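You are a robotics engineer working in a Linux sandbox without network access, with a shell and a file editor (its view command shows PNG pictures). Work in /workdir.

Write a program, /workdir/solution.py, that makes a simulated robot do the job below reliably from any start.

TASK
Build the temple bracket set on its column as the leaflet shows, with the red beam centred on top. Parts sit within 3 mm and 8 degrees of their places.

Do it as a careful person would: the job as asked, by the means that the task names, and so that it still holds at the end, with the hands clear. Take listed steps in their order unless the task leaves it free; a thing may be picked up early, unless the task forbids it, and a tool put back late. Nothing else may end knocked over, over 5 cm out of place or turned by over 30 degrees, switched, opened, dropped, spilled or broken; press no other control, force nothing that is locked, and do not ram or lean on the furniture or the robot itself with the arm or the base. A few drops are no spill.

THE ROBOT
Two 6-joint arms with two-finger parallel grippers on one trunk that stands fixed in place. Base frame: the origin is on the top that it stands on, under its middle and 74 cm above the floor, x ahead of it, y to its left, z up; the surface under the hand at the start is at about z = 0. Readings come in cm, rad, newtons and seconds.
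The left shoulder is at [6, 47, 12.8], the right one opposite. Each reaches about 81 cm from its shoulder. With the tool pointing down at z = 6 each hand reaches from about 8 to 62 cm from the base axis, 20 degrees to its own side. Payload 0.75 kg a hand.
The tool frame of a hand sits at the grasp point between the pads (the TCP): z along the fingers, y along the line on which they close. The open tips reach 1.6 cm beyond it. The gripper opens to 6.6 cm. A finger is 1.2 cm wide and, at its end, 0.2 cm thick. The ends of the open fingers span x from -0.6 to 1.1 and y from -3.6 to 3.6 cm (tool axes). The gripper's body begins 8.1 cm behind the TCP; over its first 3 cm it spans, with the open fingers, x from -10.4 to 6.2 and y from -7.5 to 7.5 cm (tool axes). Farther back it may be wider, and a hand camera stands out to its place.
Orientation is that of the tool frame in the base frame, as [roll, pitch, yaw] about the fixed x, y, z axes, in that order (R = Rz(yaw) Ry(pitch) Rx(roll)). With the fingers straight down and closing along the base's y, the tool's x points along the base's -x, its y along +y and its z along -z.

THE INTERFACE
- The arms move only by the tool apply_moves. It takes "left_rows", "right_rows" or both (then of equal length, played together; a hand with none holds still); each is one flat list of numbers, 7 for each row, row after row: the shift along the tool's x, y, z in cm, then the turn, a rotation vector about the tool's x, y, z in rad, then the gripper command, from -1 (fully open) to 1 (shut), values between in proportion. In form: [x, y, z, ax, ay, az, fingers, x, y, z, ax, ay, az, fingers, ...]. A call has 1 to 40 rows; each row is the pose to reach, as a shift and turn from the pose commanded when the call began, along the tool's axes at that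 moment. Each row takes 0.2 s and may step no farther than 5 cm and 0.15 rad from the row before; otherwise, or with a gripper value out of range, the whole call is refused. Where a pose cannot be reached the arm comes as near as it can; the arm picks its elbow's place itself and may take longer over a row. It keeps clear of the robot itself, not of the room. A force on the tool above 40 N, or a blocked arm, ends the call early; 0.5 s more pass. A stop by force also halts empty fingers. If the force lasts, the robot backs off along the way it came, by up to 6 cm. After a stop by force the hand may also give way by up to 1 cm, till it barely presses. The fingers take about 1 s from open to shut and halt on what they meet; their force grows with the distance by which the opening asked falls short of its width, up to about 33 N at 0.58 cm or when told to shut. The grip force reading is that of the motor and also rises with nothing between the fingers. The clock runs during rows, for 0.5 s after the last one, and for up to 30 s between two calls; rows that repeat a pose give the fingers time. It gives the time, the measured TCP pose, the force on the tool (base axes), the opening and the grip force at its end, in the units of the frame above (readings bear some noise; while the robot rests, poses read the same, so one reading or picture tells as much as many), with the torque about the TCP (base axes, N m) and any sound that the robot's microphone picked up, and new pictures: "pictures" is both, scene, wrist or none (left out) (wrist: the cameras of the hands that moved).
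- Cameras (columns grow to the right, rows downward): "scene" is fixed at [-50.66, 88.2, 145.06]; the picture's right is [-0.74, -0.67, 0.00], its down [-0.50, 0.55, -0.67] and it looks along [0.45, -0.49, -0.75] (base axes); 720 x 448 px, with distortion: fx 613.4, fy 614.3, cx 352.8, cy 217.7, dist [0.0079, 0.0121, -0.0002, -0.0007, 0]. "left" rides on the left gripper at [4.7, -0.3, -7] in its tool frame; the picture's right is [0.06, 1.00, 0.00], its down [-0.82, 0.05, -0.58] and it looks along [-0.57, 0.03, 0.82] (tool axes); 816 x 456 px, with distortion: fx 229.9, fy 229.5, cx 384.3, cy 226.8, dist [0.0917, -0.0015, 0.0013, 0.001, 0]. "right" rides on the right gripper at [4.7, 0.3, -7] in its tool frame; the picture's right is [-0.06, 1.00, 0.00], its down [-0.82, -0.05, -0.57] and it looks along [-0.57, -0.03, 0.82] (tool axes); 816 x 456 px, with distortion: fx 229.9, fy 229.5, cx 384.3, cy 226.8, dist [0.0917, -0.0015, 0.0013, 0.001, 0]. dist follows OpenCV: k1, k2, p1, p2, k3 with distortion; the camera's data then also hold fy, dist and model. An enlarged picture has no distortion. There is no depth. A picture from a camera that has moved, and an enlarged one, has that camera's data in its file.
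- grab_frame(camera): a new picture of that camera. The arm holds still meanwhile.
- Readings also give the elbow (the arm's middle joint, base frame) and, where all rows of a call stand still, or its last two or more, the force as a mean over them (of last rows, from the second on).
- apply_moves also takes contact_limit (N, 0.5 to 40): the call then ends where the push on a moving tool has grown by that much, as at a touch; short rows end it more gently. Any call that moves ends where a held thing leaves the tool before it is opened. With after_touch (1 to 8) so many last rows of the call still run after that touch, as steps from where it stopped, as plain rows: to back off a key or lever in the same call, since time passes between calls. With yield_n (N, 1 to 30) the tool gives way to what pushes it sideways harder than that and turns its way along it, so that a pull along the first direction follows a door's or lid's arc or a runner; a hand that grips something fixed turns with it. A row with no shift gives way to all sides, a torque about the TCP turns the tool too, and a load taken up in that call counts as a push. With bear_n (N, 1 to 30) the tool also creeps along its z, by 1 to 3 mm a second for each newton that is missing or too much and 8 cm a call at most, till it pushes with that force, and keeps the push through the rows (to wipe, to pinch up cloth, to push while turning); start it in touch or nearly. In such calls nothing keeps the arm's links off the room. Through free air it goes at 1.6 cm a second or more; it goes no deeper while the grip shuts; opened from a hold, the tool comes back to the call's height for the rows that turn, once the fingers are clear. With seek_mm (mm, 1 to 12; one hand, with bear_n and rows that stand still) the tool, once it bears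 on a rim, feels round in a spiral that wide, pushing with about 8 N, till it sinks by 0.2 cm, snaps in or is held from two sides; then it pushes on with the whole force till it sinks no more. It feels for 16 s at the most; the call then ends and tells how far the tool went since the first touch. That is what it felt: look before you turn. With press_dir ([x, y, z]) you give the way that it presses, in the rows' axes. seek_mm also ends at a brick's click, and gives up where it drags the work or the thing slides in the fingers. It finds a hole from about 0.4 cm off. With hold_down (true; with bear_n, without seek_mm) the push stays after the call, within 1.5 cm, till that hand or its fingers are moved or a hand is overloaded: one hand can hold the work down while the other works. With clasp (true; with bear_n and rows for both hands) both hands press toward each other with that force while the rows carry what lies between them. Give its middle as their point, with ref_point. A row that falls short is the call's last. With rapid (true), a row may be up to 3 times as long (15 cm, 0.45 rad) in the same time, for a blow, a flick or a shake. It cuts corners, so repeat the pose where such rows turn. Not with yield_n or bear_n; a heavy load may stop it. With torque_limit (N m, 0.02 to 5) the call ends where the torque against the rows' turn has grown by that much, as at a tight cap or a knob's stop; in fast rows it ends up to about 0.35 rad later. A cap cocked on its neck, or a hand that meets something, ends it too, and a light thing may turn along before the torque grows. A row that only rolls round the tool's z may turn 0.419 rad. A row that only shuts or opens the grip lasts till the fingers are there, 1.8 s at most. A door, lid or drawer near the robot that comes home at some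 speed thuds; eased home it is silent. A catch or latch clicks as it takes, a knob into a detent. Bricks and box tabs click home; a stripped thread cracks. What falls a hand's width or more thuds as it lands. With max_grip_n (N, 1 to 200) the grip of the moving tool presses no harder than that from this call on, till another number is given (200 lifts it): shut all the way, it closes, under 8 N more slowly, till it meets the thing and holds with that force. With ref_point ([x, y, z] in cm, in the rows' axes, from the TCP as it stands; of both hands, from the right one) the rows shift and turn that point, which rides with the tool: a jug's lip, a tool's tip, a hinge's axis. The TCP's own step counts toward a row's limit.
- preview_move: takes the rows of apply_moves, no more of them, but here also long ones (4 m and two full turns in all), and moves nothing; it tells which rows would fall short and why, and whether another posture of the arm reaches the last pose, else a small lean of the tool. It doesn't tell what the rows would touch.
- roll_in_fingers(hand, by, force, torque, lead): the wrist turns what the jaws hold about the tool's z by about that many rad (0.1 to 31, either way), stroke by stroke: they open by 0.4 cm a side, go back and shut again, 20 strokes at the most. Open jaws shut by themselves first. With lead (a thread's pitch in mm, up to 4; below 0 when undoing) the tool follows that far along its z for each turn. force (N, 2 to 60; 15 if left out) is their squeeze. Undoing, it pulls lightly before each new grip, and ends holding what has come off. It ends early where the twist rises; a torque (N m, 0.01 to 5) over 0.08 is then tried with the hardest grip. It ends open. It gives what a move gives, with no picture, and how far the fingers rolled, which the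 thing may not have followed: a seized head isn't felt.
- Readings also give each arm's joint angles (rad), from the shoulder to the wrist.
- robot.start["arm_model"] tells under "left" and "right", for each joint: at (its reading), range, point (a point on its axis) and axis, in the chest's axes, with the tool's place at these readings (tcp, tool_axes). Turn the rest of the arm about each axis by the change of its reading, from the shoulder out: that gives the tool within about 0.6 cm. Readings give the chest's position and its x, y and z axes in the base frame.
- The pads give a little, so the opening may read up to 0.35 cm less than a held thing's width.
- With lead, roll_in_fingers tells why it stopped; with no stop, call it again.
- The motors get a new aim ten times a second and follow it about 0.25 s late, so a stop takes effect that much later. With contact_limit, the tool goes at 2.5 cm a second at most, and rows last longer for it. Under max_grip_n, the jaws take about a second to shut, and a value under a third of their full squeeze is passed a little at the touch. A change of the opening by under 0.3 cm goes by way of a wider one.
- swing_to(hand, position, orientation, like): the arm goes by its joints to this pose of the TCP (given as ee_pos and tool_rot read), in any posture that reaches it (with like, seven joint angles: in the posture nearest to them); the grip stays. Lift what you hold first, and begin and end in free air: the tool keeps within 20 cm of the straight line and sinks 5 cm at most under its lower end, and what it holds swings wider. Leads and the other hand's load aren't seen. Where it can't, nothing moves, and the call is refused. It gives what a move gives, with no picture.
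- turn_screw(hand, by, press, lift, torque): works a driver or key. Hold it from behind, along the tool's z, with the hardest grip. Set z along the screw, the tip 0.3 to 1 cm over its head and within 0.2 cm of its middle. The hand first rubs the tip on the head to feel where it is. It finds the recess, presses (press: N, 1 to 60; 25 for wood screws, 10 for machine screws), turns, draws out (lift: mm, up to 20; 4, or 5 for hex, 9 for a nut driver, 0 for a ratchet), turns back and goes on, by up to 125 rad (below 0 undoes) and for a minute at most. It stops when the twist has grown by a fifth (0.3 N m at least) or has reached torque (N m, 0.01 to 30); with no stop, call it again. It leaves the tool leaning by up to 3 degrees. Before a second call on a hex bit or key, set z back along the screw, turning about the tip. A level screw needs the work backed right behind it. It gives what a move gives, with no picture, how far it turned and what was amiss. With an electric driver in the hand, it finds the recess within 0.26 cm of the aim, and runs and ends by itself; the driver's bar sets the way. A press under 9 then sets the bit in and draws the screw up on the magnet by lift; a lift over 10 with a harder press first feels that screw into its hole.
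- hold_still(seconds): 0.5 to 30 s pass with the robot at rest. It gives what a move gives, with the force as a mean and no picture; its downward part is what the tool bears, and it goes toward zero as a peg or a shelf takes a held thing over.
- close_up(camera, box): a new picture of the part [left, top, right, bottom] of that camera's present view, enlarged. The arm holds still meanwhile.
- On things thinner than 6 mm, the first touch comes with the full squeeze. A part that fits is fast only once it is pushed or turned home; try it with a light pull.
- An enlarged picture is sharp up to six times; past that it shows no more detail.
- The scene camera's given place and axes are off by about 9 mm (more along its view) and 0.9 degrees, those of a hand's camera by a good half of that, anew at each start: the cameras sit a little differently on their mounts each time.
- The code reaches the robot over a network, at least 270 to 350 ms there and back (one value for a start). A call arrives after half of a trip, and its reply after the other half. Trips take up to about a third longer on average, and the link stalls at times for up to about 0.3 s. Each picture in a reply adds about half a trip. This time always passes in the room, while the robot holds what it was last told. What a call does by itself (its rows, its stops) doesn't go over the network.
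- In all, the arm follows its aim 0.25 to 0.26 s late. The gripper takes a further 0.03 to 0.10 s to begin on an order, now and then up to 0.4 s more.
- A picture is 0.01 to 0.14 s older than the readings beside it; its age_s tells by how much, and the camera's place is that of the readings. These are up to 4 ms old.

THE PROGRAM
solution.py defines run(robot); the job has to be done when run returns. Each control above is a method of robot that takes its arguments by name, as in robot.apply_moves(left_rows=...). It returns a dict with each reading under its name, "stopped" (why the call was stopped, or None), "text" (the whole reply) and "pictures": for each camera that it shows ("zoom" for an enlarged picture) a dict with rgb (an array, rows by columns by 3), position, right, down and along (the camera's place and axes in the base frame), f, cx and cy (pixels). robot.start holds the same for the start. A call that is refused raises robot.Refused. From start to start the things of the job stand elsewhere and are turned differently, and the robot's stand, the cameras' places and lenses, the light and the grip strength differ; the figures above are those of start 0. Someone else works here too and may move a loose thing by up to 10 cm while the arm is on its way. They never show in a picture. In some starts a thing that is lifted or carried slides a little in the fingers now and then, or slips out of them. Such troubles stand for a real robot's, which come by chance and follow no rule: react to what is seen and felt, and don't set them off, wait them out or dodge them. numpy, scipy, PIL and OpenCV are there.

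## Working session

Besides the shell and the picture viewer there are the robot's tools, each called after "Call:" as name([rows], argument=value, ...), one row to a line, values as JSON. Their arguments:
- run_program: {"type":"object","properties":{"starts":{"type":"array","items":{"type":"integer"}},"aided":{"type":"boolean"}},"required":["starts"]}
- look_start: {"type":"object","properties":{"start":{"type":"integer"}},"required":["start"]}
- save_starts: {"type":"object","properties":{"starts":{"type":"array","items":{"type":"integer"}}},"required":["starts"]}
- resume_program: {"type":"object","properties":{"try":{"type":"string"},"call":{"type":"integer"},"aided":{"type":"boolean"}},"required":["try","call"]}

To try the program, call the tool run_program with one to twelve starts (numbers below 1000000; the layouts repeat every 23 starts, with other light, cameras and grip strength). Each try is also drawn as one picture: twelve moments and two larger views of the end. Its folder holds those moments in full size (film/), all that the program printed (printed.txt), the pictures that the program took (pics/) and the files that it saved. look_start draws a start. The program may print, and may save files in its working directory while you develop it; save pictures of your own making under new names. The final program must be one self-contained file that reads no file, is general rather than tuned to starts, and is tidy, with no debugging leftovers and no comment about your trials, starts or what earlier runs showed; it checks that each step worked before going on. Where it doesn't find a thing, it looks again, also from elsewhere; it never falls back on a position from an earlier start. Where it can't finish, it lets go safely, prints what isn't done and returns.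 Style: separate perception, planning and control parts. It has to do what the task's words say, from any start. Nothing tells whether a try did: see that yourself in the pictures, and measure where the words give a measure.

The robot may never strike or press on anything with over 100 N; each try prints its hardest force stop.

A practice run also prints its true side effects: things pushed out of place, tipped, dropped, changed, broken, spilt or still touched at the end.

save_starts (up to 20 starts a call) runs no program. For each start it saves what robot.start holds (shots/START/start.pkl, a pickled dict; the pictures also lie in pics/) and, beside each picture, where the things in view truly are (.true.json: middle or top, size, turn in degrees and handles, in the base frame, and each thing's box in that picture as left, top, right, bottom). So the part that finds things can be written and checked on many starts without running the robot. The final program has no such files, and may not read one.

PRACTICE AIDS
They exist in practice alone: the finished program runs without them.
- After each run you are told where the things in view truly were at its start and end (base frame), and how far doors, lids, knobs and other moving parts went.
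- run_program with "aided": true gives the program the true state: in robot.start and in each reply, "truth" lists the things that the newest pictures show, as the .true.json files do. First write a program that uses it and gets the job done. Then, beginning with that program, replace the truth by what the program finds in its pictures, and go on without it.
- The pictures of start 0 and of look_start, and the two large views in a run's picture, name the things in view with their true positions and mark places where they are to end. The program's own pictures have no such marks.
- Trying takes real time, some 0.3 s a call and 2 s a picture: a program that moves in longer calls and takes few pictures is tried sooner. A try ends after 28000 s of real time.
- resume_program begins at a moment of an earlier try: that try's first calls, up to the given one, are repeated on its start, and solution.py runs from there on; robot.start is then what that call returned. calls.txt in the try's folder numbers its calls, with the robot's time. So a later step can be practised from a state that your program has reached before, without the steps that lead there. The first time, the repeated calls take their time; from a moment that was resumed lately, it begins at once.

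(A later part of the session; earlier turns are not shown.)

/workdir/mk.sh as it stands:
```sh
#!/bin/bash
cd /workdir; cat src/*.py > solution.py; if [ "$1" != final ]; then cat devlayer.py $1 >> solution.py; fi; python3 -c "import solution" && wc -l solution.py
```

```bash
cd /workdir && ls bak && cp -r src bak/9 && wc -l src/* && export OMP_NUM_THREADS=1 OPENBLAS_NUM_THREADS=1; ./mk.sh; time python3 t_mock.py 0 15 | tail -20
```

```text
1
2
3
4
5
6
7
8
   198 src/a_head.py
   165 src/b_kit.py
   311 src/c_fit.py
   292 src/d_find.py
    47 src/e_room.py
    50 src/f_kin.py
   397 src/g_plan.py
   235 src/h_arm.py
   252 src/i_watch.py
   467 src/j_build.py
  2414 total
2494 solution.py
0 built 14 calls 317 8s
15 built 14 calls 351 10s
real	0m18.087s
user	0m17.568s
sys	0m0.516s
```

```bash
cd /workdir && cat src/i_watch.py
```

```text
# ======================================================================
# Perception: keeping track of the bench
# ======================================================================

NEEDED = {kind: sum(step.kind is kind for step in STEPS) for kind in KINDS}
BENCH_LOW, BENCH_HIGH = np.array([0.0, -84.0]), np.array([76.0, 42.0])

# Likely errors along and about a part's own axes.
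UNKNOWN_SEAT = np.array([0.25, 0.12, 0.45, 0.04, 0.06, 0.05])
SIDE_VIEW = np.array([0.6, 0.6, 0.3, 0.012, 0.012, 0.05])
TILTED = np.array([0.2, 0.2, 0.2, 0.03, 0.03, 0.02])
ASKEW = np.array([0.4, 0.4, 0.4, 0.15, 0.1, 0.1])
ASTRAY = np.array([0.6, 0.6, 0.3, 0.02, 0.02, 0.02])

# How far a held part is likely to shift about the pads, and how far it may slip, in the tool's axes.
IN_GRIP = np.array([0.06, 0.04, 0.05, 0.012, 0.025, 0.012])
SLIPPED = np.array([0.5, 0.1, 0.4, 0.03, 0.15, 0.04])


def play_of(kind):
    """How far a part can shift once it is built in."""
    if kind is LARGE_BLOCK:
        return np.array([0.03, 0.03, 0.01, 0.006, 0.006, 0.02])
    if kind is SMALL_BLOCK:
        return np.array([0.03, 0.03, 0.015, 0.006, 0.006, 0.04])
    return np.array([0.08, 0.04, 0.015, 0.008, 0.008, 0.012])


class Bench:
    """What stands where, as the cameras show it."""

    def __init__(self, robot, arms):
        self.robot, self.arms = robot, arms
        lens = robot.start["pictures"]["scene"]
        self.scene = Body(None, camera_pose(lens))
        self.scene_view = Picture(lens, self.scene)
        self.loose, self.built, self.room = [], [], []
        self.glimpsed = {}  # parts that may be there, each with how sure it is
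        self.left_end = 10.0
        self.side_camera = None  # the scene camera, swinging about the column
        self.side_view = None  # its latest picture

    def fixed(self):
        """What must not be touched. Left of the kit, the bench is taken to be full of other things."""
        self.left_end = max([self.left_end] + [part.corners[:, 1].max() for part in self.loose])
        return [TABLE, MAST, *BASES, Body(CLUTTER, pose((0, self.left_end, 0))), *self.room, *self.built]

    def unbuilt(self):
        return [kind for kind in KINDS if any(step.kind is kind for step in STEPS[len(self.built):])]

    def missing(self):
        present = [part.kind for part in self.loose + self.built + [arm.held for arm in self.arms if arm.held]]
        return [kind for kind in KINDS for _ in range(present.count(kind), NEEDED[kind])]

    def vacant(self, part):
        """Whether a part could lie there: on the bench, short of its cluttered end, and not in another one."""
        on_bench = (BENCH_LOW - 3 < part.middle[:2]).all() and (part.middle[:2] < BENCH_HIGH - 5).all()
        return on_bench and not any(overlap(part, other) for other in self.loose + self.built)

    def suspects(self):
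        """Glimpses that may be missing parts, the likeliest first."""
        missing = self.missing()
        return distinct({part: sureness for part, sureness in self.glimpsed.items()
                         if part.kind in missing and self.vacant(part)}, 0.18)

    def scene_picture(self, points, camera=None):
        pixels = np.clip(self.scene_view.project(np.array(points)), 0, self.scene_view.size)
        return enlarged(self.robot, "scene", camera or self.scene, [*pixels.min(0), *pixels.max(0)])

    def robot_bodies(self):
        return [MAST, *BASES, *(body for arm in self.arms for body in arm.bodies())]

    def survey(self):
        """Looks the bench over with the scene camera."""
        self.glimpsed = {}
        covers = self.robot_bodies() + self.built + self.room[:1]
        for first in np.linspace(BENCH_LOW[1], BENCH_HIGH[1] - 42, 4):
            picture = self.scene_picture(cuboid((BENCH_LOW[0], BENCH_HIGH[0]), (first, first + 42), [0]))
            low, high = (BENCH_LOW[0] - 4, first - 8), (BENCH_HIGH[0], first + 50)
            self.glimpsed |= find_parts(picture, self.unbuilt(), low, high, covers=covers)

    def adopt(self, part):
        may_have_fallen = self.built and part.middle[1] < self.left_end + 4
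        if part.kind in self.missing() and self.vacant(part) and (may_have_fallen or not fallen(part.pose)):
            self.loose.append(part)

    def forget(self, part):
        if part in self.loose:
            self.loose.remove(part)

    def measure_room(self):
        """Finds the leaflet, the wall behind it and the wall to the right."""
        picture = self.scene_picture(cuboid((20, 75), (-90, 30), [0]))
        leaflet = find_leaflet(picture)
        nearest = min([SHOULDER["right"][1] - 9] + [part.corners[:, 1].min() - 1.5 for part in self.loose])
        self.room = [leaflet, Body(WALL, pose((leaflet.pose[0, 3] + LEAFLET_DEPTH, 0, 0))), find_wall(picture, nearest)]

    def recentre(self, arm):
        """Shifts all that the scene camera has placed so that it agrees with an arm's readings."""
        shift = -arm.error[:3] * (1, 1, 0)
        for body in {self.scene, arm.tool, *self.loose, *self.glimpsed}:
            body.local = shifted(body.local, shift)
        arm.errors_seen.clear()
        arm.confirm()

    def calibrate(self, arm):
        """Finds where the hand's camera sits, from the outline of the fingers."""
        picture, sigma = arm.look(0.2, 0.75), np.array([0.3, 0.3, 0.5, 0.005, 0.005, 0.005])
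        for _ in range(4):
            matches = best_fit([picture], arm.fingers, {arm.camera: sigma}, tries=120, enough=1).values()
            if all(match.holds(0.92) for match in matches):
                break
        return all(match.holds(0.75) for match in matches)

    def scan(self, arm, centre, radius, reach=2.5, sought=None):
        """Looks for parts around a place with a hand's camera. Those that lie within reach of where
        they were known to be tell where the hand is. A sought part that is not there is given up."""
        picture = arm.look(0, 0.75)
        covers = arm.fingers + self.built
        doubt = np.array([0, 0, 0.6, 0.04, 0.04, 0])
        found = find_parts(picture, self.unbuilt(), centre[:2] - radius, centre[:2] + radius, doubt, covers,
                           [sought] if sought else [])
        self.glimpsed |= {Part(part.kind, part.pose): sureness for part, sureness in found.items()}
        known = {part: old for part in found for old in self.loose if part.kind is old.kind and apart(part, old) < reach}
        parts = distinct({part: sureness + 0.25 * (part in known) for part, sureness in found.items()}, 0.8)
        if parts:
            freedom = {part: in_own_axes(part.pose, SLIDE) for part in parts}
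            freedom[arm.tool] = np.array([0.05, 0.05, 0.5, 0.035, 0.035, 0.005])
            matches = best_fit([picture], parts, freedom, covers, tries=4)
            parts = [part for part in parts if matches[part].holds()]
        pairs = {}
        for part, old in sorted(itertools.product(parts, self.loose), key=lambda pair: apart(*pair)):
            if part.kind is old.kind and apart(part, old) < reach and part not in pairs and old not in pairs.values():
                pairs[part] = old
        unmoved = {part: old for part, old in pairs.items() if length(turn_between(part, old)[:2]) < 0.1}
        if unmoved:
            register([arm.tool, *parts], unmoved)
            arm.confirm()
        if sought and sought not in pairs.values() and (parts or not self.sight(arm, sought, 0.8)):
            self.forget(sought)
        for part, old in pairs.items():
            if part in unmoved or old is sought:
                old.local = nearest_alike(old.kind, part.pose, old.pose)
        for part in parts:
            self.adopt(part)
        return bool(pairs)

    def rummage(self, arm, kind, centre):
        """Looks around a point for a part that leans on others or lies on top of them."""
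        picture, known = arm.look(), self.built + self.loose
        best_fit([picture], known, {arm.tool: np.maximum(arm.doubt, TILTED)}, arm.fingers)
        pictures = [picture, self.side_picture(self.built)]
        for part in distinct(find_askew(pictures, kind, centre, self.robot_bodies() + known), 0.78):
            part.askew = True
            self.adopt(part)

    def sight(self, arm, part, share=0.6):
        """Finds the hand's pose over a part that it is about to take."""
        if part.rides_on(self.built[0]):
            return self.sight_structure(arm, part, play_of(part.kind), UNKNOWN_SEAT)
        others = [other for other in self.loose if other is not part and apart(other, part) < 14]
        picture, covers = arm.look(), self.robot_bodies() + self.built
        freedom = {arm.tool: np.maximum(arm.doubt, TILTED / 2) * (2 if part.parent else 1), part: ASKEW * part.askew}
        before = {node: node.local for node in freedom}
        for widening in (1, 2):
            best_fit([picture], [part], scaled(freedom, widening), covers, 8 * widening ** 2)
            if fit([picture], [part], scaled(freedom, 0.5), covers + others)[part].holds(share):
                arm.confirm()
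                return True
            restore(before)
        return False

    def sight_held(self, arm):
        """Finds the held part's pose in the hand."""
        part = arm.held
        play, wide_play = grip_plays(part)
        return settle([arm.look()], [part], {part: play}, {part: (wide_play, [part])}, arm.fingers)[part].holds(0.5)

    def side_picture(self, bodies):
        """A picture of the structure from the scene camera, whose pose is fitted to the bodies."""
        column = self.built[0].pose
        if not self.side_camera:
            self.side_camera = Body(None, self.scene.local)
            self.side_camera.attach(Body(None, column))
        self.side_view = self.scene_picture(carry(column, round_taper([(9, 0), (13, 21)])), self.side_camera)
        pivot = self.side_camera.parent
        settle([self.side_view], bodies, {pivot: SIDE_VIEW / 6}, {pivot: (SIDE_VIEW, self.built)}, self.robot_bodies())
        return self.side_view

    def tipped_since(self, side_view, held):
        return movement(side_view, self.side_view, self.built[2:], self.robot_bodies() + [held]) > 0.95

    def sight_structure(self, arm, part, play, wide_play):
        """Finds the hand's pose at the structure, and that of a part on or over it, from above and from the side."""
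        bodies, pictures = [*self.built, part], [arm.look()]
        freedom = {arm.tool: arm.doubt, **{old: play_of(old.kind) for old in self.built[1:]}, part: play}
        before = {node: node.local for node in freedom}
        for doubt in (np.maximum(arm.doubt, TILTED), ASTRAY, ASTRAY):
            matches = settle(pictures, bodies, freedom, {arm.tool: (doubt, self.built)}, arm.fingers)
            if overall([matches[old] for old in self.built]).holds(0.55):
                break
            restore(before)
        else:
            self.find_structure()
            return False
        pictures.append(self.side_picture(bodies))
        freedom |= {self.side_camera.parent: SIDE_VIEW / 6, arm.tool: np.minimum(arm.doubt, TILTED / 3)}
        matches = settle(pictures, bodies, freedom, {part: (wide_play, [part])}, self.robot_bodies())
        arm.confirm()
        return matches[part].holds(0.5)

    def find_structure(self):
        """Finds the structure with the scene camera, in case it has been moved."""
        column, covers = self.built[0], self.robot_bodies()
        picture, before = self.scene_picture(carry(column.pose, round_taper([(19, 0), (22, 20)]))), column.local
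        matches = settle([picture], self.built, {column: 2 * SLIDE}, {}, covers)
        for _ in range(150):
            if overall(matches.values()).holds(0.7, 40):
                break
            column.local = before @ upright(*RANDOM.uniform(-11, 11, 2), 0, RANDOM.normal(0, 0.3))
            fit([picture], self.built, {column: 4 * SLIDE}, covers)
            matches = fit([picture], self.built, {column: SLIDE}, covers)
        if not overall(matches.values()).holds(0.7, 40) or unlikeness(column.local, before) < 1:
            column.local = before
        else:
            self.side_camera = None


def grip_plays(part):
    """How far a held part is likely to have shifted, and how far it may have slipped."""
    lengthwise = np.array([0.2 * (part.kind is BEAM), 0, 0, 0, 0, 0])  # its ends are out of sight when it is taken
    return in_own_axes(part.local, IN_GRIP) + lengthwise, in_own_axes(part.local, SLIPPED)


def apart(first, second):
    return length((first.middle - second.middle)[:2])


def turn_between(first, second):
    return difference(second.pose, nearest_alike(first.kind, first.pose, second.pose))[3:]


def register(bodies, pairs):
    """Turns and shifts bodies together so that the new poses in the pairs agree with the old ones."""
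    turns = np.array([turn_between(new, old)[2] for new, old in pairs.items()])
    turns = turns[np.abs(turns) < 0.15]
    change = upright(0, 0, 0, np.median(turns) if turns.size else 0)
    change[:2, 3] = np.median([old.middle - carry(change, new.middle) for new, old in pairs.items()], axis=0)[:2]
    for body in bodies:
        body.local = change @ body.local
```

Call:
run_program(starts=[147,188,192,165,56])

```text
start 147: the program ran to its end; ended at 1167 s after 946 calls; force stops 0; side effects: none; picture: runs/035_start147/film.png
truly, at the start (base frame, cm): stone-footed column middle [40.5, -1.3, 4.5], turned 6.0 degrees; large bearing block middle [32.1, -27.1, 1.8], turned 95.0 degrees; short reddish arm middle [17.6, -4.9, 1.6], turned -176.0 degrees; short black arm middle [23.0, 17.1, 1.6], turned -70.0 degrees; long reddish arm middle [38.2, 19.2, 1.6], turned 128.0 degrees; long black arm middle [61.0, 21.7, 1.6], turned -80.0 degrees; small bearing block middle [36.7, -11.7, 1.2], turned -95.0 degrees; small bearing block middle [42.2, -15.7, 1.2], turned 110.0 degrees; small bearing block middle [27.8, -42.1, 1.2], turned -96.0 degrees; small bearing block middle [30.3, -13.5, 1.2], turned 169.0 degrees; small bearing block middle [18.9, -14.9, 1.2], turned 50.0 degrees; small bearing block middle [25.5, -19.3, 1.2], turned -79.0 degrees; small bearing block middle [48.6, -40.3, 1.2], turned -36.0 degrees; eave beam middle [48.3, -23.9, 1.2], turned -88.0 degrees; leaflet middle [64.1, -18.1, 13.3], turned -93.0 degrees; leaf halo middle [39.8, 40.2, 6.6], turned 0.0 degrees
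truly, at the end (base frame, cm): stone-footed column middle [40.5, -1.3, 4.5], turned 6.0 degrees; large bearing block middle [40.5, -1.3, 9.6], turned -84.0 degrees; short reddish arm middle [40.5, -1.3, 11.4], turned 6.0 degrees; short black arm middle [40.5, -1.3, 11.4], turned 96.0 degrees; long reddish arm middle [40.4, -1.2, 15.3], turned 6.0 degrees; long black arm middle [40.5, -1.2, 15.3], turned 95.0 degrees; small bearing block middle [40.0, 3.9, 13.6], turned -84.0 degrees; small bearing block middle [41.0, -6.6, 13.6], turned 96.0 degrees; small bearing block middle [40.4, -1.2, 17.4], turned 6.0 degrees; small bearing block middle [45.7, -0.8, 13.5], turned -174.0 degrees; small bearing block middle [31.5, -2.1, 17.4], turned -174.0 degrees; small bearing block middle [49.4, -0.3, 17.4], turned -174.0 degrees; small bearing block middle [35.2, -1.8, 13.5], turned 6.0 degrees; eave beam middle [40.6, -1.2, 18.8], turned -174.0 degrees; plain panel middle [39.8, 44.7, 6.5], turned 0.0 degrees; leaf halo middle [39.8, 40.2, 6.6], turned 0.0 degrees

start 188: the program ran to its end; ended at 1056 s after 887 calls; force stops 0; side effects: none; picture: runs/035_start188/film.png
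truly, at the start (base frame, cm): stone-footed column middle [40.2, -15.6, 4.5], turned -106.0 degrees; large bearing block middle [32.4, 2.8, 1.8], turned -106.0 degrees; short reddish arm middle [62.5, 9.9, 1.6], turned -48.0 degrees; short black arm middle [27.6, 20.9, 1.6], turned 146.0 degrees; long reddish arm middle [47.2, 5.0, 1.6], turned -83.0 degrees; long black arm middle [25.4, -6.7, 1.6], turned -94.0 degrees; small bearing block middle [45.9, -27.5, 1.2], turned 173.0 degrees; small bearing block middle [40.3, -34.4, 1.2], turned -36.0 degrees; small bearing block middle [27.8, -35.9, 1.2], turned 139.0 degrees; small bearing block middle [26.5, -44.3, 1.2], turned 145.0 degrees; small bearing block middle [38.5, -27.8, 1.2], turned -33.0 degrees; small bearing block middle [19.9, -38.3, 1.2], turned 140.0 degrees; small bearing block middle [14.3, -59.5, 1.2], turned 55.0 degrees; eave beam middle [39.8, -51.5, 1.2], turned -76.0 degrees; censer lid middle [28.3, 29.0, 1.5], turned -90.0 degrees; leaf halo middle [39.8, 30.2, 6.6], turned 0.0 degrees
truly, at the end (base frame, cm): stone-footed column middle [40.2, -15.6, 4.5], turned -106.0 degrees; large bearing block middle [40.3, -15.6, 9.6], turned -106.0 degrees; short reddish arm middle [40.3, -15.6, 11.4], turned 74.0 degrees; short black arm middle [40.3, -15.6, 11.4], turned 165.0 degrees; long reddish arm middle [40.4, -15.7, 15.3], turned -106.0 degrees; long black arm middle [40.4, -15.6, 15.3], turned -16.0 degrees; small bearing block middle [45.4, -17.0, 13.6], turned -16.0 degrees; small bearing block middle [41.8, -10.5, 13.5], turned -106.0 degrees; small bearing block middle [40.4, -15.6, 17.4], turned 74.0 degrees; small bearing block middle [38.9, -20.7, 13.5], turned 74.0 degrees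; small bearing block middle [35.2, -14.2, 13.6], turned 165.0 degrees; small bearing block middle [42.8, -7.0, 17.4], turned 74.0 degrees; small bearing block middle [37.9, -24.3, 17.4], turned 74.0 degrees; eave beam middle [40.3, -15.6, 18.8], turned -106.0 degrees; arch panel middle [39.8, 43.6, 6.5], turned 0.0 degrees; lattice panel middle [39.8, 48.0, 6.5], turned 0.0 degrees

start 192: the program ran to its end; ended at 1023 s after 764 calls; force stops 0; side effects: none; picture: runs/035_start192/film.png
truly, at the start (base frame, cm): stone-footed column middle [41.3, -0.2, 4.5], turned -158.0 degrees; large bearing block middle [31.0, -13.8, 1.8], turned -67.0 degrees; short reddish arm middle [21.3, 0.9, 1.6], turned 107.0 degrees; short black arm middle [32.4, 19.8, 1.6], turned -83.0 degrees; long reddish arm middle [42.8, 19.0, 1.6], turned -111.0 degrees; long black arm middle [10.7, 22.3, 1.6], turned 149.0 degrees; small bearing block middle [19.1, -17.8, 1.2], turned -143.0 degrees; small bearing block middle [28.5, -40.9, 1.2], turned -47.0 degrees; small bearing block middle [43.6, -18.0, 1.2], turned -56.0 degrees; small bearing block middle [30.9, -28.8, 1.2], turned 57.0 degrees; small bearing block middle [17.8, -33.9, 1.2], turned 12.0 degrees; small bearing block middle [20.9, -45.4, 1.2], turned -6.0 degrees; eave beam middle [49.8, -41.8, 1.2], turned -9.0 degrees; leaflet middle [64.2, -10.0, 13.3], turned -90.0 degrees; censer lid middle [28.3, 39.0, 1.5], turned -90.0 degrees; leaf halo middle [39.8, 40.2, 6.6], turned 0.0 degrees
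truly, at the end (base frame, cm): stone-footed column middle [41.3, -0.2, 4.5], turned -158.0 degrees; large bearing block middle [41.4, -0.3, 9.6], turned -68.0 degrees; short reddish arm middle [41.3, -0.3, 11.4], turned 22.0 degrees; short black arm middle [41.4, -0.4, 11.4], turned 112.0 degrees; long reddish arm middle [41.4, -0.3, 15.3], turned -158.0 degrees; long black arm middle [41.4, -0.3, 15.3], turned -68.0 degrees; small bearing block middle [36.4, -2.3, 13.5], turned 22.0 degrees; small bearing block middle [43.3, -5.2, 13.6], turned -68.0 degrees; small bearing block middle [39.4, 4.6, 13.6], turned -68.0 degrees; small bearing block middle [33.0, -3.6, 17.4], turned -158.0 degrees; small bearing block middle [41.3, -0.3, 17.4], turned -158.0 degrees; small bearing block middle [46.2, 1.6, 13.5], turned -158.0 degrees; small bearing block middle [49.7, 3.0, 17.4], turned 22.0 degrees; eave beam middle [41.4, -0.2, 18.8], turned 22.0 degrees; plain panel middle [39.8, 44.7, 6.5], turned 0.0 degrees; lattice panel middle [39.8, 49.2, 6.5], turned 0.0 degrees
Setback: the right arm was stopped: stopped in row 4 (right hand): the held thing left the tool; the commanded pose is now the measured one
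Setback: the right arm fell short
Setback: the right arm fell short
Setback: the right arm fell short
Setback: the right arm fell short

start 165: the program ran to its end; ended at 1287 s after 960 calls; force stops 0; side effects: none; picture: runs/035_start165/film.png
truly, at the start (base frame, cm): stone-footed column middle [40.2, -15.6, 4.5], turned -106.0 degrees; large bearing block middle [32.4, 2.8, 1.8], turned -106.0 degrees; short reddish arm middle [62.5, 9.9, 1.6], turned -48.0 degrees; short black arm middle [27.6, 20.9, 1.6], turned 146.0 degrees; long reddish arm middle [47.2, 5.0, 1.6], turned -83.0 degrees; long black arm middle [25.4, -6.7, 1.6], turned -94.0 degrees; small bearing block middle [45.9, -27.5, 1.2], turned 173.0 degrees; small bearing block middle [40.3, -34.4, 1.2], turned -36.0 degrees; small bearing block middle [27.8, -35.9, 1.2], turned 139.0 degrees; small bearing block middle [26.5, -44.3, 1.2], turned 145.0 degrees; small bearing block middle [38.5, -27.8, 1.2], turned -33.0 degrees; small bearing block middle [19.9, -38.3, 1.2], turned 140.0 degrees; small bearing block middle [14.3, -59.5, 1.2], turned 55.0 degrees; eave beam middle [39.8, -51.5, 1.2], turned -76.0 degrees; censer lid middle [28.3, 29.0, 1.5], turned -90.0 degrees; leaf halo middle [39.8, 30.2, 6.6], turned 0.0 degrees
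truly, at the end (base frame, cm): stone-footed column middle [40.2, -15.6, 4.5], turned -106.0 degrees; large bearing block middle [40.2, -15.6, 9.6], turned -107.0 degrees; short reddish arm middle [40.3, -15.6, 11.4], turned -107.0 degrees; short black arm middle [40.3, -15.6, 11.4], turned -17.0 degrees; long reddish arm middle [40.2, -15.6, 15.3], turned -106.0 degrees; long black arm middle [40.2, -15.5, 15.3], turned -17.0 degrees; small bearing block middle [45.3, -17.1, 13.6], turned -17.0 degrees; small bearing block middle [41.8, -10.4, 13.5], turned -107.0 degrees; small bearing block middle [38.7, -20.6, 13.5], turned 74.0 degrees; small bearing block middle [40.2, -15.5, 17.4], turned 74.0 degrees; small bearing block middle [35.2, -14.0, 13.6], turned 163.0 degrees; small bearing block middle [42.7, -6.9, 17.4], turned 74.0 degrees; small bearing block middle [37.7, -24.2, 17.4], turned 74.0 degrees; eave beam middle [40.2, -15.6, 18.8], turned 74.0 degrees; arch panel middle [39.8, 43.6, 6.5], turned 0.0 degrees; lattice panel middle [39.8, 48.0, 6.5], turned 0.0 degrees

start 56: the program ran to its end; ended at 953 s after 767 calls; force stops 0; side effects: none; picture: runs/035_start56/film.png
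truly, at the start (base frame, cm): stone-footed column middle [38.3, -16.5, 4.5], turned -54.0 degrees; large bearing block middle [29.5, 0.8, 1.8], turned 159.0 degrees; short reddish arm middle [18.0, 5.4, 1.6], turned 64.0 degrees; short black arm middle [31.9, 13.4, 1.6], turned 89.0 degrees; long reddish arm middle [37.5, 18.1, 1.6], turned 80.0 degrees; long black arm middle [45.0, 6.2, 1.6], turned -93.0 degrees; small bearing block middle [25.8, -40.3, 1.2], turned 38.0 degrees; small bearing block middle [29.2, -31.2, 1.2], turned -127.0 degrees; small bearing block middle [43.7, -29.6, 1.2], turned -120.0 degrees; small bearing block middle [18.7, -42.5, 1.2], turned -60.0 degrees; small bearing block middle [25.9, -11.6, 1.2], turned 171.0 degrees; small bearing block middle [20.1, -23.6, 1.2], turned 60.0 degrees; small bearing block middle [47.8, -47.7, 1.2], turned 16.0 degrees; eave beam middle [31.2, -54.6, 1.2], turned 166.0 degrees; arch panel middle [34.8, 48.6, 6.5], turned 0.0 degrees; lattice panel middle [34.8, 44.2, 6.5], turned 0.0 degrees
truly, at the end (base frame, cm): stone-footed column middle [38.3, -16.5, 4.5], turned -54.0 degrees; large bearing block middle [38.3, -16.5, 9.6], turned -143.0 degrees; short reddish arm middle [38.3, -16.4, 11.4], turned 127.0 degrees; short black arm middle [38.3, -16.5, 11.4], turned 36.0 degrees; long reddish arm middle [38.4, -16.5, 15.3], turned 127.0 degrees; long black arm middle [38.3, -16.5, 15.3], turned -144.0 degrees; small bearing block middle [38.4, -16.5, 17.4], turned 126.0 degrees; small bearing block middle [35.1, -12.2, 13.5], turned -53.0 degrees; small bearing block middle [42.6, -13.3, 13.5], turned -144.0 degrees; small bearing block middle [43.7, -23.8, 17.4], turned -54.0 degrees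; small bearing block middle [34.1, -19.6, 13.6], turned -143.0 degrees; small bearing block middle [41.4, -20.7, 13.5], turned 127.0 degrees; small bearing block middle [33.0, -9.3, 17.4], turned 126.0 degrees; eave beam middle [38.3, -16.5, 18.8], turned -54.0 degrees; arch panel middle [34.8, 48.6, 6.5], turned 0.0 degrees; lattice panel middle [34.8, 44.2, 6.5], turned 0.0 degrees
```

View /workdir/runs/035_start192/film.png

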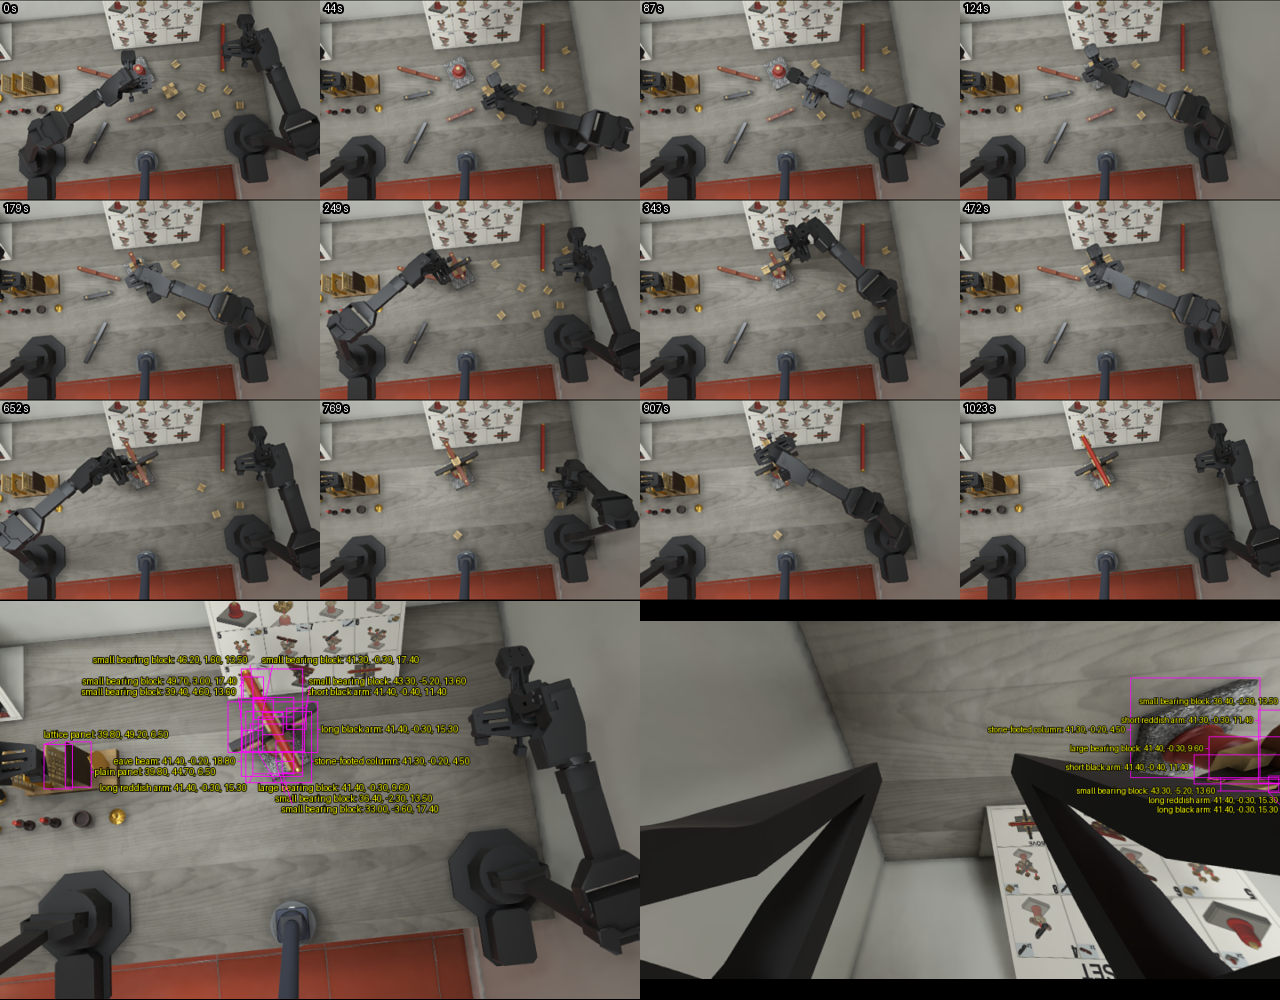

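```bash
cd /workdir && python3 st.py 035 | cut -c1-220 | head -120
```

```text
035_start147 L 1r+ 2r+ 3l++ 4r+ 5r+ 6r+ 7r+ sd 8r+ sd 9r+++ 10r+ 11r--------+ 12r+ 13r+ END 1167.0 c946 cpu120
035_start165 L24 1r+ sd 2r+ sd 3r++ 4r+ 5r+ 6r+ 7r+ sd 8r+ 9r++-+ 10r+ 11r+ sd 12r+ 13r+ END 1286.5 c960 cpu252
035_start188 L11 1r+ sd 2r+ sd 3r++ 4r+ 5r+ 6r+ 7r+ sd 8r+ 9r++ 10r+ 11r+ sd 12r+ 13r+ END 1056.2 c887 cpu155
035_start192 L2 [c30 SLIP] L 1r+ 2r+ 3l++ 4r+ 5r+ 6r+ 7r+ sd 8r+ 9l++ 10r+ sd 11r anchor [c592 the right arm fell short] 11r anchor [c595 the right arm fell short] sd 11r anchor [c620 the right arm fell short] 11r anchor
035_start56 L8 1r+ 2r+ 3r++ 4r+ 5r+ 6r+ 7r+ 8r+ sd 9r++ 10r+ 11r+ sd 12r+ 13r+ END 952.4 c767 cpu125
```

```bash
cd /workdir && cat src/j_build.py
```

```text
# ======================================================================
# Control: the job
# ======================================================================

REST = {"left": pose((34, 44, 26), DOWN), "right": pose((32, -42, 27), DOWN)}
LOOKOUTS = [np.array([x, y, 2.5]) for y in (24, 4, -16, -36, -58) for x in (20, 42)]

STRADDLING = np.array([0.04, 0.04, 0.06, 0.02, 0.02, 0.015])  # how closely the pads are steered
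MOST_ACTIONS, MOST_SETBACKS = 36, 10  # for one step


def within_reach(arm, tool):
    """The pose, drawn in toward the shoulder if the arm cannot stretch so far."""
    inward = (SHOULDER[arm.side] - tool[:3, 3]) * (1, 1, 0)
    for _ in range(60):
        tool = shifted(tool, 0.3 * inward / length(inward) * (stretch(arm.side, arm.reading_for(tool)) > 59.7))
    return tool


class Joining:
    """Guides a held part into its seat by sight.

    Wood grips wood so well that a part moved sideways under load drags the others over.
    So a part that stands on something is lifted, lined up anew and lowered again.
    """

    # Offsets from its course at which the part is tried in turn.
    probes = [(0, 0)] * 3 + [(0.15, 0), (-0.15, 0), (0, 0.12), (0, -0.12), (0.3, 0), (-0.3, 0)]

    def __init__(self, bench, arm, step, choice):
        self.bench, self.arm, self.step, self.choice = bench, arm, step, choice
        self.part = arm.held
        self.span = np.clip(self.part.shape.high[0], 2.5, 6)
        self.tolerance = np.r_[0.02, 0.02, 0.06, np.array([0.06, 0.06, 0.025]) / self.span]
        self.truing = False

    def seat(self):
        built = self.bench.built
        frame = built[0].pose @ self.step.place if self.truing else seat_of(self.step, built)
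        return alike_poses(self.step.kind, frame)[self.choice]

    def offset(self):
        return offset_from(self.part.pose, self.seat())

    def height(self):
        return self.offset()[2]

    def course(self, height):
        """The part's pose over its seat on the way in."""
        return pose(height * UP)

    def above(self, height, probe=(0, 0)):
        return self.seat() @ shifted(self.course(height), (*probe, 0)) @ inverse(self.part.local)

    def miss(self, level, probe):
        """How far off its course the part would get to a level if the shoulder lowered it now."""
        offset = offset_from(self.arm.heaved(self.part.pose, level - self.height()), self.seat())
        return np.abs(offset[:2] - self.course(level)[:2, 3] - probe) + (0, self.span * abs(offset[5]) / 3)

    def observe(self):
        if not self.bench.sight_structure(self.arm, self.part, *grip_plays(self.part)):
            raise Setback(f"the {self.part.kind.name} and its seat do not show clearly")

    def nudge(self, target, tries=1):
        self.arm.nudge(target, self.part.local[:3, 3], self.tolerance, tries)
        self.observe()

    def line_up(self, level, probe):
        for allowed in np.arange(0.05, 0.13, 0.012):
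            self.nudge(self.arm.heaved(self.above(level, probe), 0.35), 4)
            if self.miss(level, probe).max() < allowed and self.height() > level + 0.1:
                break

    def heave_to(self, height):
        way = np.sign(height - self.height())
        for _ in range(3):
            if way * (height - self.height()) > 0.07:
                self.arm.heave(height - self.height())
        self.observe()

    def dips_past(self, level):
        """Lowers the part past a level. If it stands on something there, it is lifted off again."""
        untouched = self.bench.side_view
        self.heave_to(level - 0.42)
        on_peg = self.part.kind is SMALL_BLOCK and self.bench.tipped_since(untouched, self.part)
        if self.height() < level - 0.2 and not on_peg:
            return True
        self.heave_to(level + 0.4)
        return False

    def get_past(self, level):
        for probe in self.probes:
            self.line_up(level, probe)
            if self.dips_past(level):
                return
        raise Setback(f"the {self.part.kind.name} does not go in")

    def engage(self):
        self.get_past(self.step.entry)

    def lower(self):
        """Goes down until the part is home or stands on something."""
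        before = np.inf
        while 0.28 < self.height() < before - 0.15:
            before = self.height()
            self.nudge(self.above(max(before - 0.55, 0.1)))
        return self.height() < 0.45

    def true_up(self):
        """Brings a seated long part into line with the column; the parts below follow within their play."""
        self.truing = True
        for allowed in np.arange(0.08, 0.15, 0.012):
            along, aside, _, _, _, turn = np.abs(self.offset())
            if max(1.3 * along, aside + 0.7 * self.part.shape.high[0] * turn) > allowed or self.height() > 0.35:
                self.nudge(self.above(0.15))

    def join(self):
        self.observe()
        self.arm.slide_to(self.above(self.step.entry + 1.1))
        self.observe()
        self.engage()
        for _ in range(4):
            if self.lower():
                return self.true_up() if self.part.kind.material != WOOD else None
            self.get_past(self.height() + 0.05)
        raise Setback(f"the {self.part.kind.name} does not go home")


class Lapping(Joining):
    """Joins a black arm to a reddish one. Their notches fit too closely to meet by sight alone.

    So the black arm first enters the notch below with its full section, which lines the two up.
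    Tilted a little, it then slides along until the lower cheek of its own notch catches.
    """

    def __init__(self, *arguments):
        super().__init__(*arguments)
        self.toward_hand = np.sign(carry(inverse(self.part.local), PAD)[0])
        self.notch = np.zeros(2)  # where the reddish arm's notch lies while nothing drags at it

    def course(self, height):
        along = self.toward_hand * np.interp(height, (0.4, 0.95, 1.0, 2.3), (0, -0.06, 0.22, 0.43))
        drift = self.notch * (ramp(height, 0.4, 0.9), ramp(height, 1.8, 2.3))
        return pose((along + drift[0], drift[1], height), rot_y(0.12 * self.toward_hand * ramp(height, 0.3, 1.0)))

    def miss(self, level, probe):
        return super().miss(level, probe) * (0.5 if level > 2 else 1, 1)

    def observe(self):
        super().observe()
        if self.height() > 1.4:
            self.notch = np.clip(offset_from(self.bench.built[-1].pose, self.seat())[:2], (-0.12, -0.5), (0.12, 0.5))

    def hover(self, height):
        self.nudge(self.above(height + 0.3), 2)
        for allowed in (0.05, 0.06, 0.08):
            for _ in range(6):
                if abs(height - self.height()) > 0.04:
                    self.arm.heave(0.8 * (height - self.height()))
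            self.observe()
            if abs(height - self.height()) < allowed:
                break

    def slide_to_cheek(self):
        shift = self.notch[0] - 0.15 * self.toward_hand - self.offset()[0]
        self.arm.nudge(shifted(self.arm.tool.pose, shift * self.seat()[:3, 0]), self.part.local[:3, 3],
                       np.array([0.04, 0.04, 0.02, 0.03, 0.03, 0.015]), 3)

    def engage(self):
        for higher in (0, 0, 0.1, -0.1, 0.05, -0.05, 0.18, -0.18):
            self.get_past(ARM_HEIGHT - 0.1)
            self.hover(ARM_HEIGHT / 2 + higher)
            self.slide_to_cheek()
            if self.dips_past(ARM_HEIGHT / 2 - 0.1):
                return
            self.heave_to(ARM_HEIGHT + 0.2)
        raise Setback(f"the {self.part.kind.name} does not go in")


class Builder:
    def __init__(self, robot):
        self.troubles = (Setback, robot.Refused)
        self.arms = [Arm(robot, side) for side in SIDES]
        self.bench = Bench(robot, self.arms)
        self.unsettled = None  # a part left on the structure that is not known to be in its place
        self.sought_in_vain = []  # the kinds that the last search did not find
        self.move = None  # by which the held part was taken

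    # ---- getting about

    def obstacles(self, arm):
        other = next(other for other in self.arms if other is not arm)
        return self.bench.fixed() + self.bench.loose + other.bodies() + [*filter(None, (other.held, self.unsettled))]

    def park(self, *arms):
        for arm in arms:
            if unlikeness(arm.tool.pose, REST[arm.side]) > 4:
                arm.travel_to(REST[arm.side], self.obstacles(arm))

    def go(self, arm, target):
        self.park(*(other for other in self.arms if other is not arm and not other.held))
        arm.expect_error_at(target)
        arm.travel_to(within_reach(arm, target), self.obstacles(arm))

    def withdraw(self, arm, rise):
        raised, back = way_out(arm.tool.pose, rise)
        arm.slide_to(within_reach(arm, raised))
        if not arm.held:
            arm.width = FULL_OPENING
        arm.slide_to(within_reach(arm, back), 3)

    def holder(self):
        return next((arm for arm in self.arms if arm.held), None)

    # ---- finding things

    def begin(self):
        """Finds the cameras, the room and the parts."""
        bench = self.bench
        for arm in self.arms:
            self.park(arm)
            if not bench.calibrate(arm):
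                raise Setback(f"the {arm.side} camera does not show the fingers clearly")
        bench.loose.clear()
        bench.measure_room()
        bench.survey()
        for part in distinct(bench.glimpsed, 0.65):
            bench.adopt(part)
        for part in sorted(bench.loose, key=lambda part: KINDS.index(part.kind)):
            if (arm := self.look_at(part.middle)) and bench.scan(arm, part.middle, 20, 7):
                bench.recentre(arm)
                break
        bench.measure_room()
        self.search(COLUMN)
        bench.measure_room()
        bench.built = [part for part in bench.loose if part.kind is COLUMN]
        bench.loose.remove(*bench.built)

    def look_at(self, point):
        """Turns a hand's camera on a point, if one can get there, and gives its arm."""
        cost, arm, tool = viewpoint(self.arms, point, self.bench.fixed() + self.bench.loose, self.bench.built)
        if cost < HOPELESS and self.attempt(self.go, arm, tool):
            return arm
        return None

    def search(self, wanted):
        """Looks for missing parts with the hands' cameras: where something was glimpsed,
        then on top of the structure, then all over the bench."""
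        bench, visited, lookouts = self.bench, [], list(LOOKOUTS)
        while bench.missing() and lookouts:
            suspects = [part for part in bench.suspects() if all(apart(part, other) > 3 for other in visited)]
            if suspects and len(visited) < 6 + len(LOOKOUTS) - len(lookouts):
                visited.append(suspects[0])
                self.look_into(suspects[0])
            elif arm := self.look_at(point := lookouts.pop(0)):
                bench.scan(arm, point, 22)
        self.sought_in_vain = bench.missing()
        if not any(part.kind is wanted for part in bench.loose):
            raise Setback(f"the {wanted.name} is not to be seen")

    def look_into(self, suspect):
        bench, point = self.bench, suspect.middle + UP
        if arm := self.look_at(point):
            bench.scan(arm, point, 18)
            if bench.built and suspect.kind in bench.missing() and bench.vacant(suspect):
                bench.rummage(arm, suspect.kind, point)

    def look_around(self, step):
        bench = self.bench
        self.park(*self.arms)
        if bench.missing() == self.sought_in_vain:  # one part may have been taken for another
            bench.loose.clear()
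        bench.survey()
        on_top = bench.built[0].pose @ pose((step.place[2, 3] + step.entry + 0.5) * UP)
        bench.glimpsed[Part(step.kind, on_top)] = 0.25
        self.search(step.kind)

    # ---- handling parts

    def planner(self, step):
        return Planner(self.arms, self.bench.fixed(), self.bench.loose, step, seat_of(step, self.bench.built))

    def take(self, move):
        arm, part, giver = move.arm, move.part, self.holder()
        if move.cost >= HOPELESS:
            self.bench.forget(part)
            raise Setback(f"the {part.kind.name} cannot be taken")
        planned = part.pose
        arm.width = FULL_OPENING
        self.go(arm, way_out(planned @ move.tool, 2.6)[1])
        if part.parent or part.askew:
            self.require_sight(arm, part)
        else:
            self.bench.scan(arm, planned[:3, 3], 18, sought=part)
        if not part.parent and (part not in self.bench.loose or unlikeness(part.pose, planned) > 2):
            raise Setback(f"the {part.kind.name} is not where it was")
        self.straddle(move)
        self.close_on(move)
        if giver:
            giver.held = None
            giver.set_fingers(FULL_OPENING)
        self.withdraw(giver or arm, 2.6)

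    def require_sight(self, arm, part):
        if not self.bench.sight(arm, part):
            self.unsettled = None
            if part.askew:
                self.bench.forget(part)
            raise Setback(f"the {part.kind.name} does not show under the hand")

    def straddle(self, move):
        """Brings the open fingers around the part, by sight. If one lands on it, they rise again."""
        arm, part = move.arm, move.part
        arm.set_fingers(move.grasp.opening)
        for _ in range(3):
            arm.slide_to(way_out(part.pose @ move.tool, 2.8)[0], 2.5)
            self.require_sight(arm, part)
            for rise in (2.4, 0.1):
                arm.nudge(way_out(part.pose @ move.tool, rise)[0], PAD, STRADDLING, 2)
            self.require_sight(arm, part)
            if np.abs(carry(part.pose @ move.tool, PAD) - carry(arm.tool.pose, PAD)).max() < 0.5:
                return arm.nudge(part.pose @ move.tool, PAD, STRADDLING, 2)
        raise Setback(f"the hand does not get around the {part.kind.name}")

    def close_on(self, move):
        arm, part = move.arm, move.part
        seen = inverse(arm.tool.pose) @ part.pose
        arm.set_fingers(0)
        if abs(arm.opening - move.grasp.width + 0.05) > 0.35:
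            arm.set_fingers(move.grasp.opening)
            raise Setback(f"the fingers did not close squarely on the {part.kind.name}")
        slip = difference(seen @ move.tool @ pose(PAD), pose(PAD)) * (1, 0, 1, 0, 1, 0)
        self.bench.forget(part)
        part.attach(arm.tool)
        part.expected = part.local = moved(pose(PAD), slip) @ pose(-PAD) @ inverse(move.grasp.tool)
        arm.held, part.askew, self.unsettled, self.move = part, False, None, move

    def require_held(self, arm):
        if not self.bench.sight_held(arm):
            raise Setback(f"the {arm.held.kind.name} does not show in the hand")

    def let_go(self, arm):
        part, arm.held = arm.held, None
        part.attach(None)
        arm.set_fingers(arm.opening + 0.9)
        return part

    def best_alike(self, arm, frame, obstacles):
        """Which of the alike poses at a place the held part is best brought to."""
        arm.expect_error_at(frame @ inverse(arm.held.local))
        costs = place_costs(arm, arm.held.kind, frame, [arm.grasp()], obstacles, 2)
        return costs.argmin()

    def set_down(self, arm, spot):
        part = arm.held
        if spot is None:
            raise Setback(f"there is no place to set the {part.kind.name} down")
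        spot = alike_poses(part.kind, spot)[self.best_alike(arm, spot, self.bench.fixed() + self.bench.loose)]
        self.go(arm, shifted(spot, 5.5 * UP) @ inverse(part.local))
        self.bench.sight_held(arm)
        arm.slide_to(shifted(spot, 1.2 * UP) @ inverse(part.local), 2)
        arm.slide_to(shifted(spot, -0.4 * UP) @ inverse(part.local), 0.6)
        self.let_go(arm)
        part.local = spot if fallen(spot) else upright(*part.pose[:2, 3], 0, yaw_of(part.pose))
        self.bench.loose.append(part)
        self.withdraw(arm, 2.6)
        if tilt_of(spot) > 0.05:
            self.bench.scan(arm, part.middle, 12, sought=part)

    def hand_over(self, giver, step):
        """Rights a long part by passing it to the other hand."""
        frame, move = self.planner(step).handover(giver)
        if move.cost < HOPELESS:
            self.go(giver, frame @ inverse(giver.held.local))
            self.require_held(giver)
        self.take(move)

    # ---- building

    def insert(self, arm, step):
        bench = self.bench
        choice = self.best_alike(arm, seat_of(step, bench.built), bench.fixed())
        joining = (Lapping if step.kind.material == BLACK else Joining)(bench, arm, step, choice)
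        self.go(arm, joining.above(step.entry + 3.2))
        joining.join()
        offset = joining.offset()
        part = self.unsettled = self.let_go(arm)
        part.local = joining.seat() @ upright(*offset[:2], 0, offset[5])
        part.attach(bench.built[step.base])
        self.withdraw(arm, 2)
        self.inspect(arm, step)

    def inspect(self, arm, step):
        """Checks that the part just left on the structure sits in its place."""
        part, bench = self.unsettled, self.bench
        if not bench.sight_structure(arm, part, 2 * play_of(part.kind), UNKNOWN_SEAT):
            self.unsettled = None
            raise Setback(f"the {part.kind.name} does not show on the structure")
        seat = seat_of(step, bench.built)
        offset = offset_from(nearest_alike(part.kind, part.pose, seat), seat)
        if (np.abs(offset) > (0.2, 0.2, 0.25, 0.08, 0.08, 0.12)).any():
            raise Setback(f"the {part.kind.name} does not sit right")
        part.expected = part.local = inverse(part.parent.pose) @ seat @ upright(*offset[:2], 0, offset[5])
        bench.built.append(part)
        self.unsettled = None

    def advance(self, step, setbacks):
        """Does the next thing that the step needs."""
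        bench, arm = self.bench, self.holder()
        if step.kind is COLUMN:
            self.begin()
        elif arm:
            self.move.uses += 1
            if self.move.uses == 1 and self.move.spot is not None:
                self.set_down(arm, self.move.spot)
            elif self.move.uses <= 2 and self.move.spot is None and self.move.grasp.builds:
                self.insert(arm, step)
            elif self.move.uses <= 3 and arm.holds_sideways():
                self.hand_over(arm, step)
            else:
                self.set_down(arm, self.planner(step).spot_for_held(arm))
        else:
            parts = [self.unsettled] if self.unsettled else [part for part in bench.loose if part.kind is step.kind]
            if self.unsettled or (parts and bench.missing() in ([], self.sought_in_vain)):
                self.take(self.planner(step).plan(parts, 1.5 * max(setbacks - 1, 0)))
            else:
                self.look_around(step)

    def get_clear(self):
        """After a setback: notes a part that has slipped out, and backs the hands off whatever they are near."""
        for arm in sorted(self.arms, key=lambda arm: arm.held is not None):
            if arm.held:
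                arm.set_fingers(0)
                if arm.opening < min(0.6 * self.move.grasp.width, 2):
                    arm.held = None
            if clearance(carry(arm.tool.pose, arm.outline_points()), self.obstacles(arm)).min() < 1.5:
                self.withdraw(arm, 3)
            if not arm.held:
                arm.width = FULL_OPENING

    def attempt(self, action, *arguments):
        try:
            action(*arguments)
        except self.troubles as trouble:
            print(f"Setback: {trouble}")
            return False
        return True

    def build(self):
        for number, step in enumerate(STEPS):
            setbacks = 0
            for _ in range(MOST_ACTIONS):
                if len(self.bench.built) == number and setbacks < MOST_SETBACKS:
                    if not self.attempt(self.advance, step, setbacks):
                        setbacks += 1
                        self.attempt(self.get_clear)
            if len(self.bench.built) == number:
                print("Not done: " + ", ".join(later.kind.name for later in STEPS[number:]))
                if arm := self.holder():
                    self.attempt(self.set_down, arm, self.planner(step).spot_for_held(arm))
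                break
        for arm in self.arms:
            self.attempt(self.park, arm)


def run(robot):
    Builder(robot).build()
```

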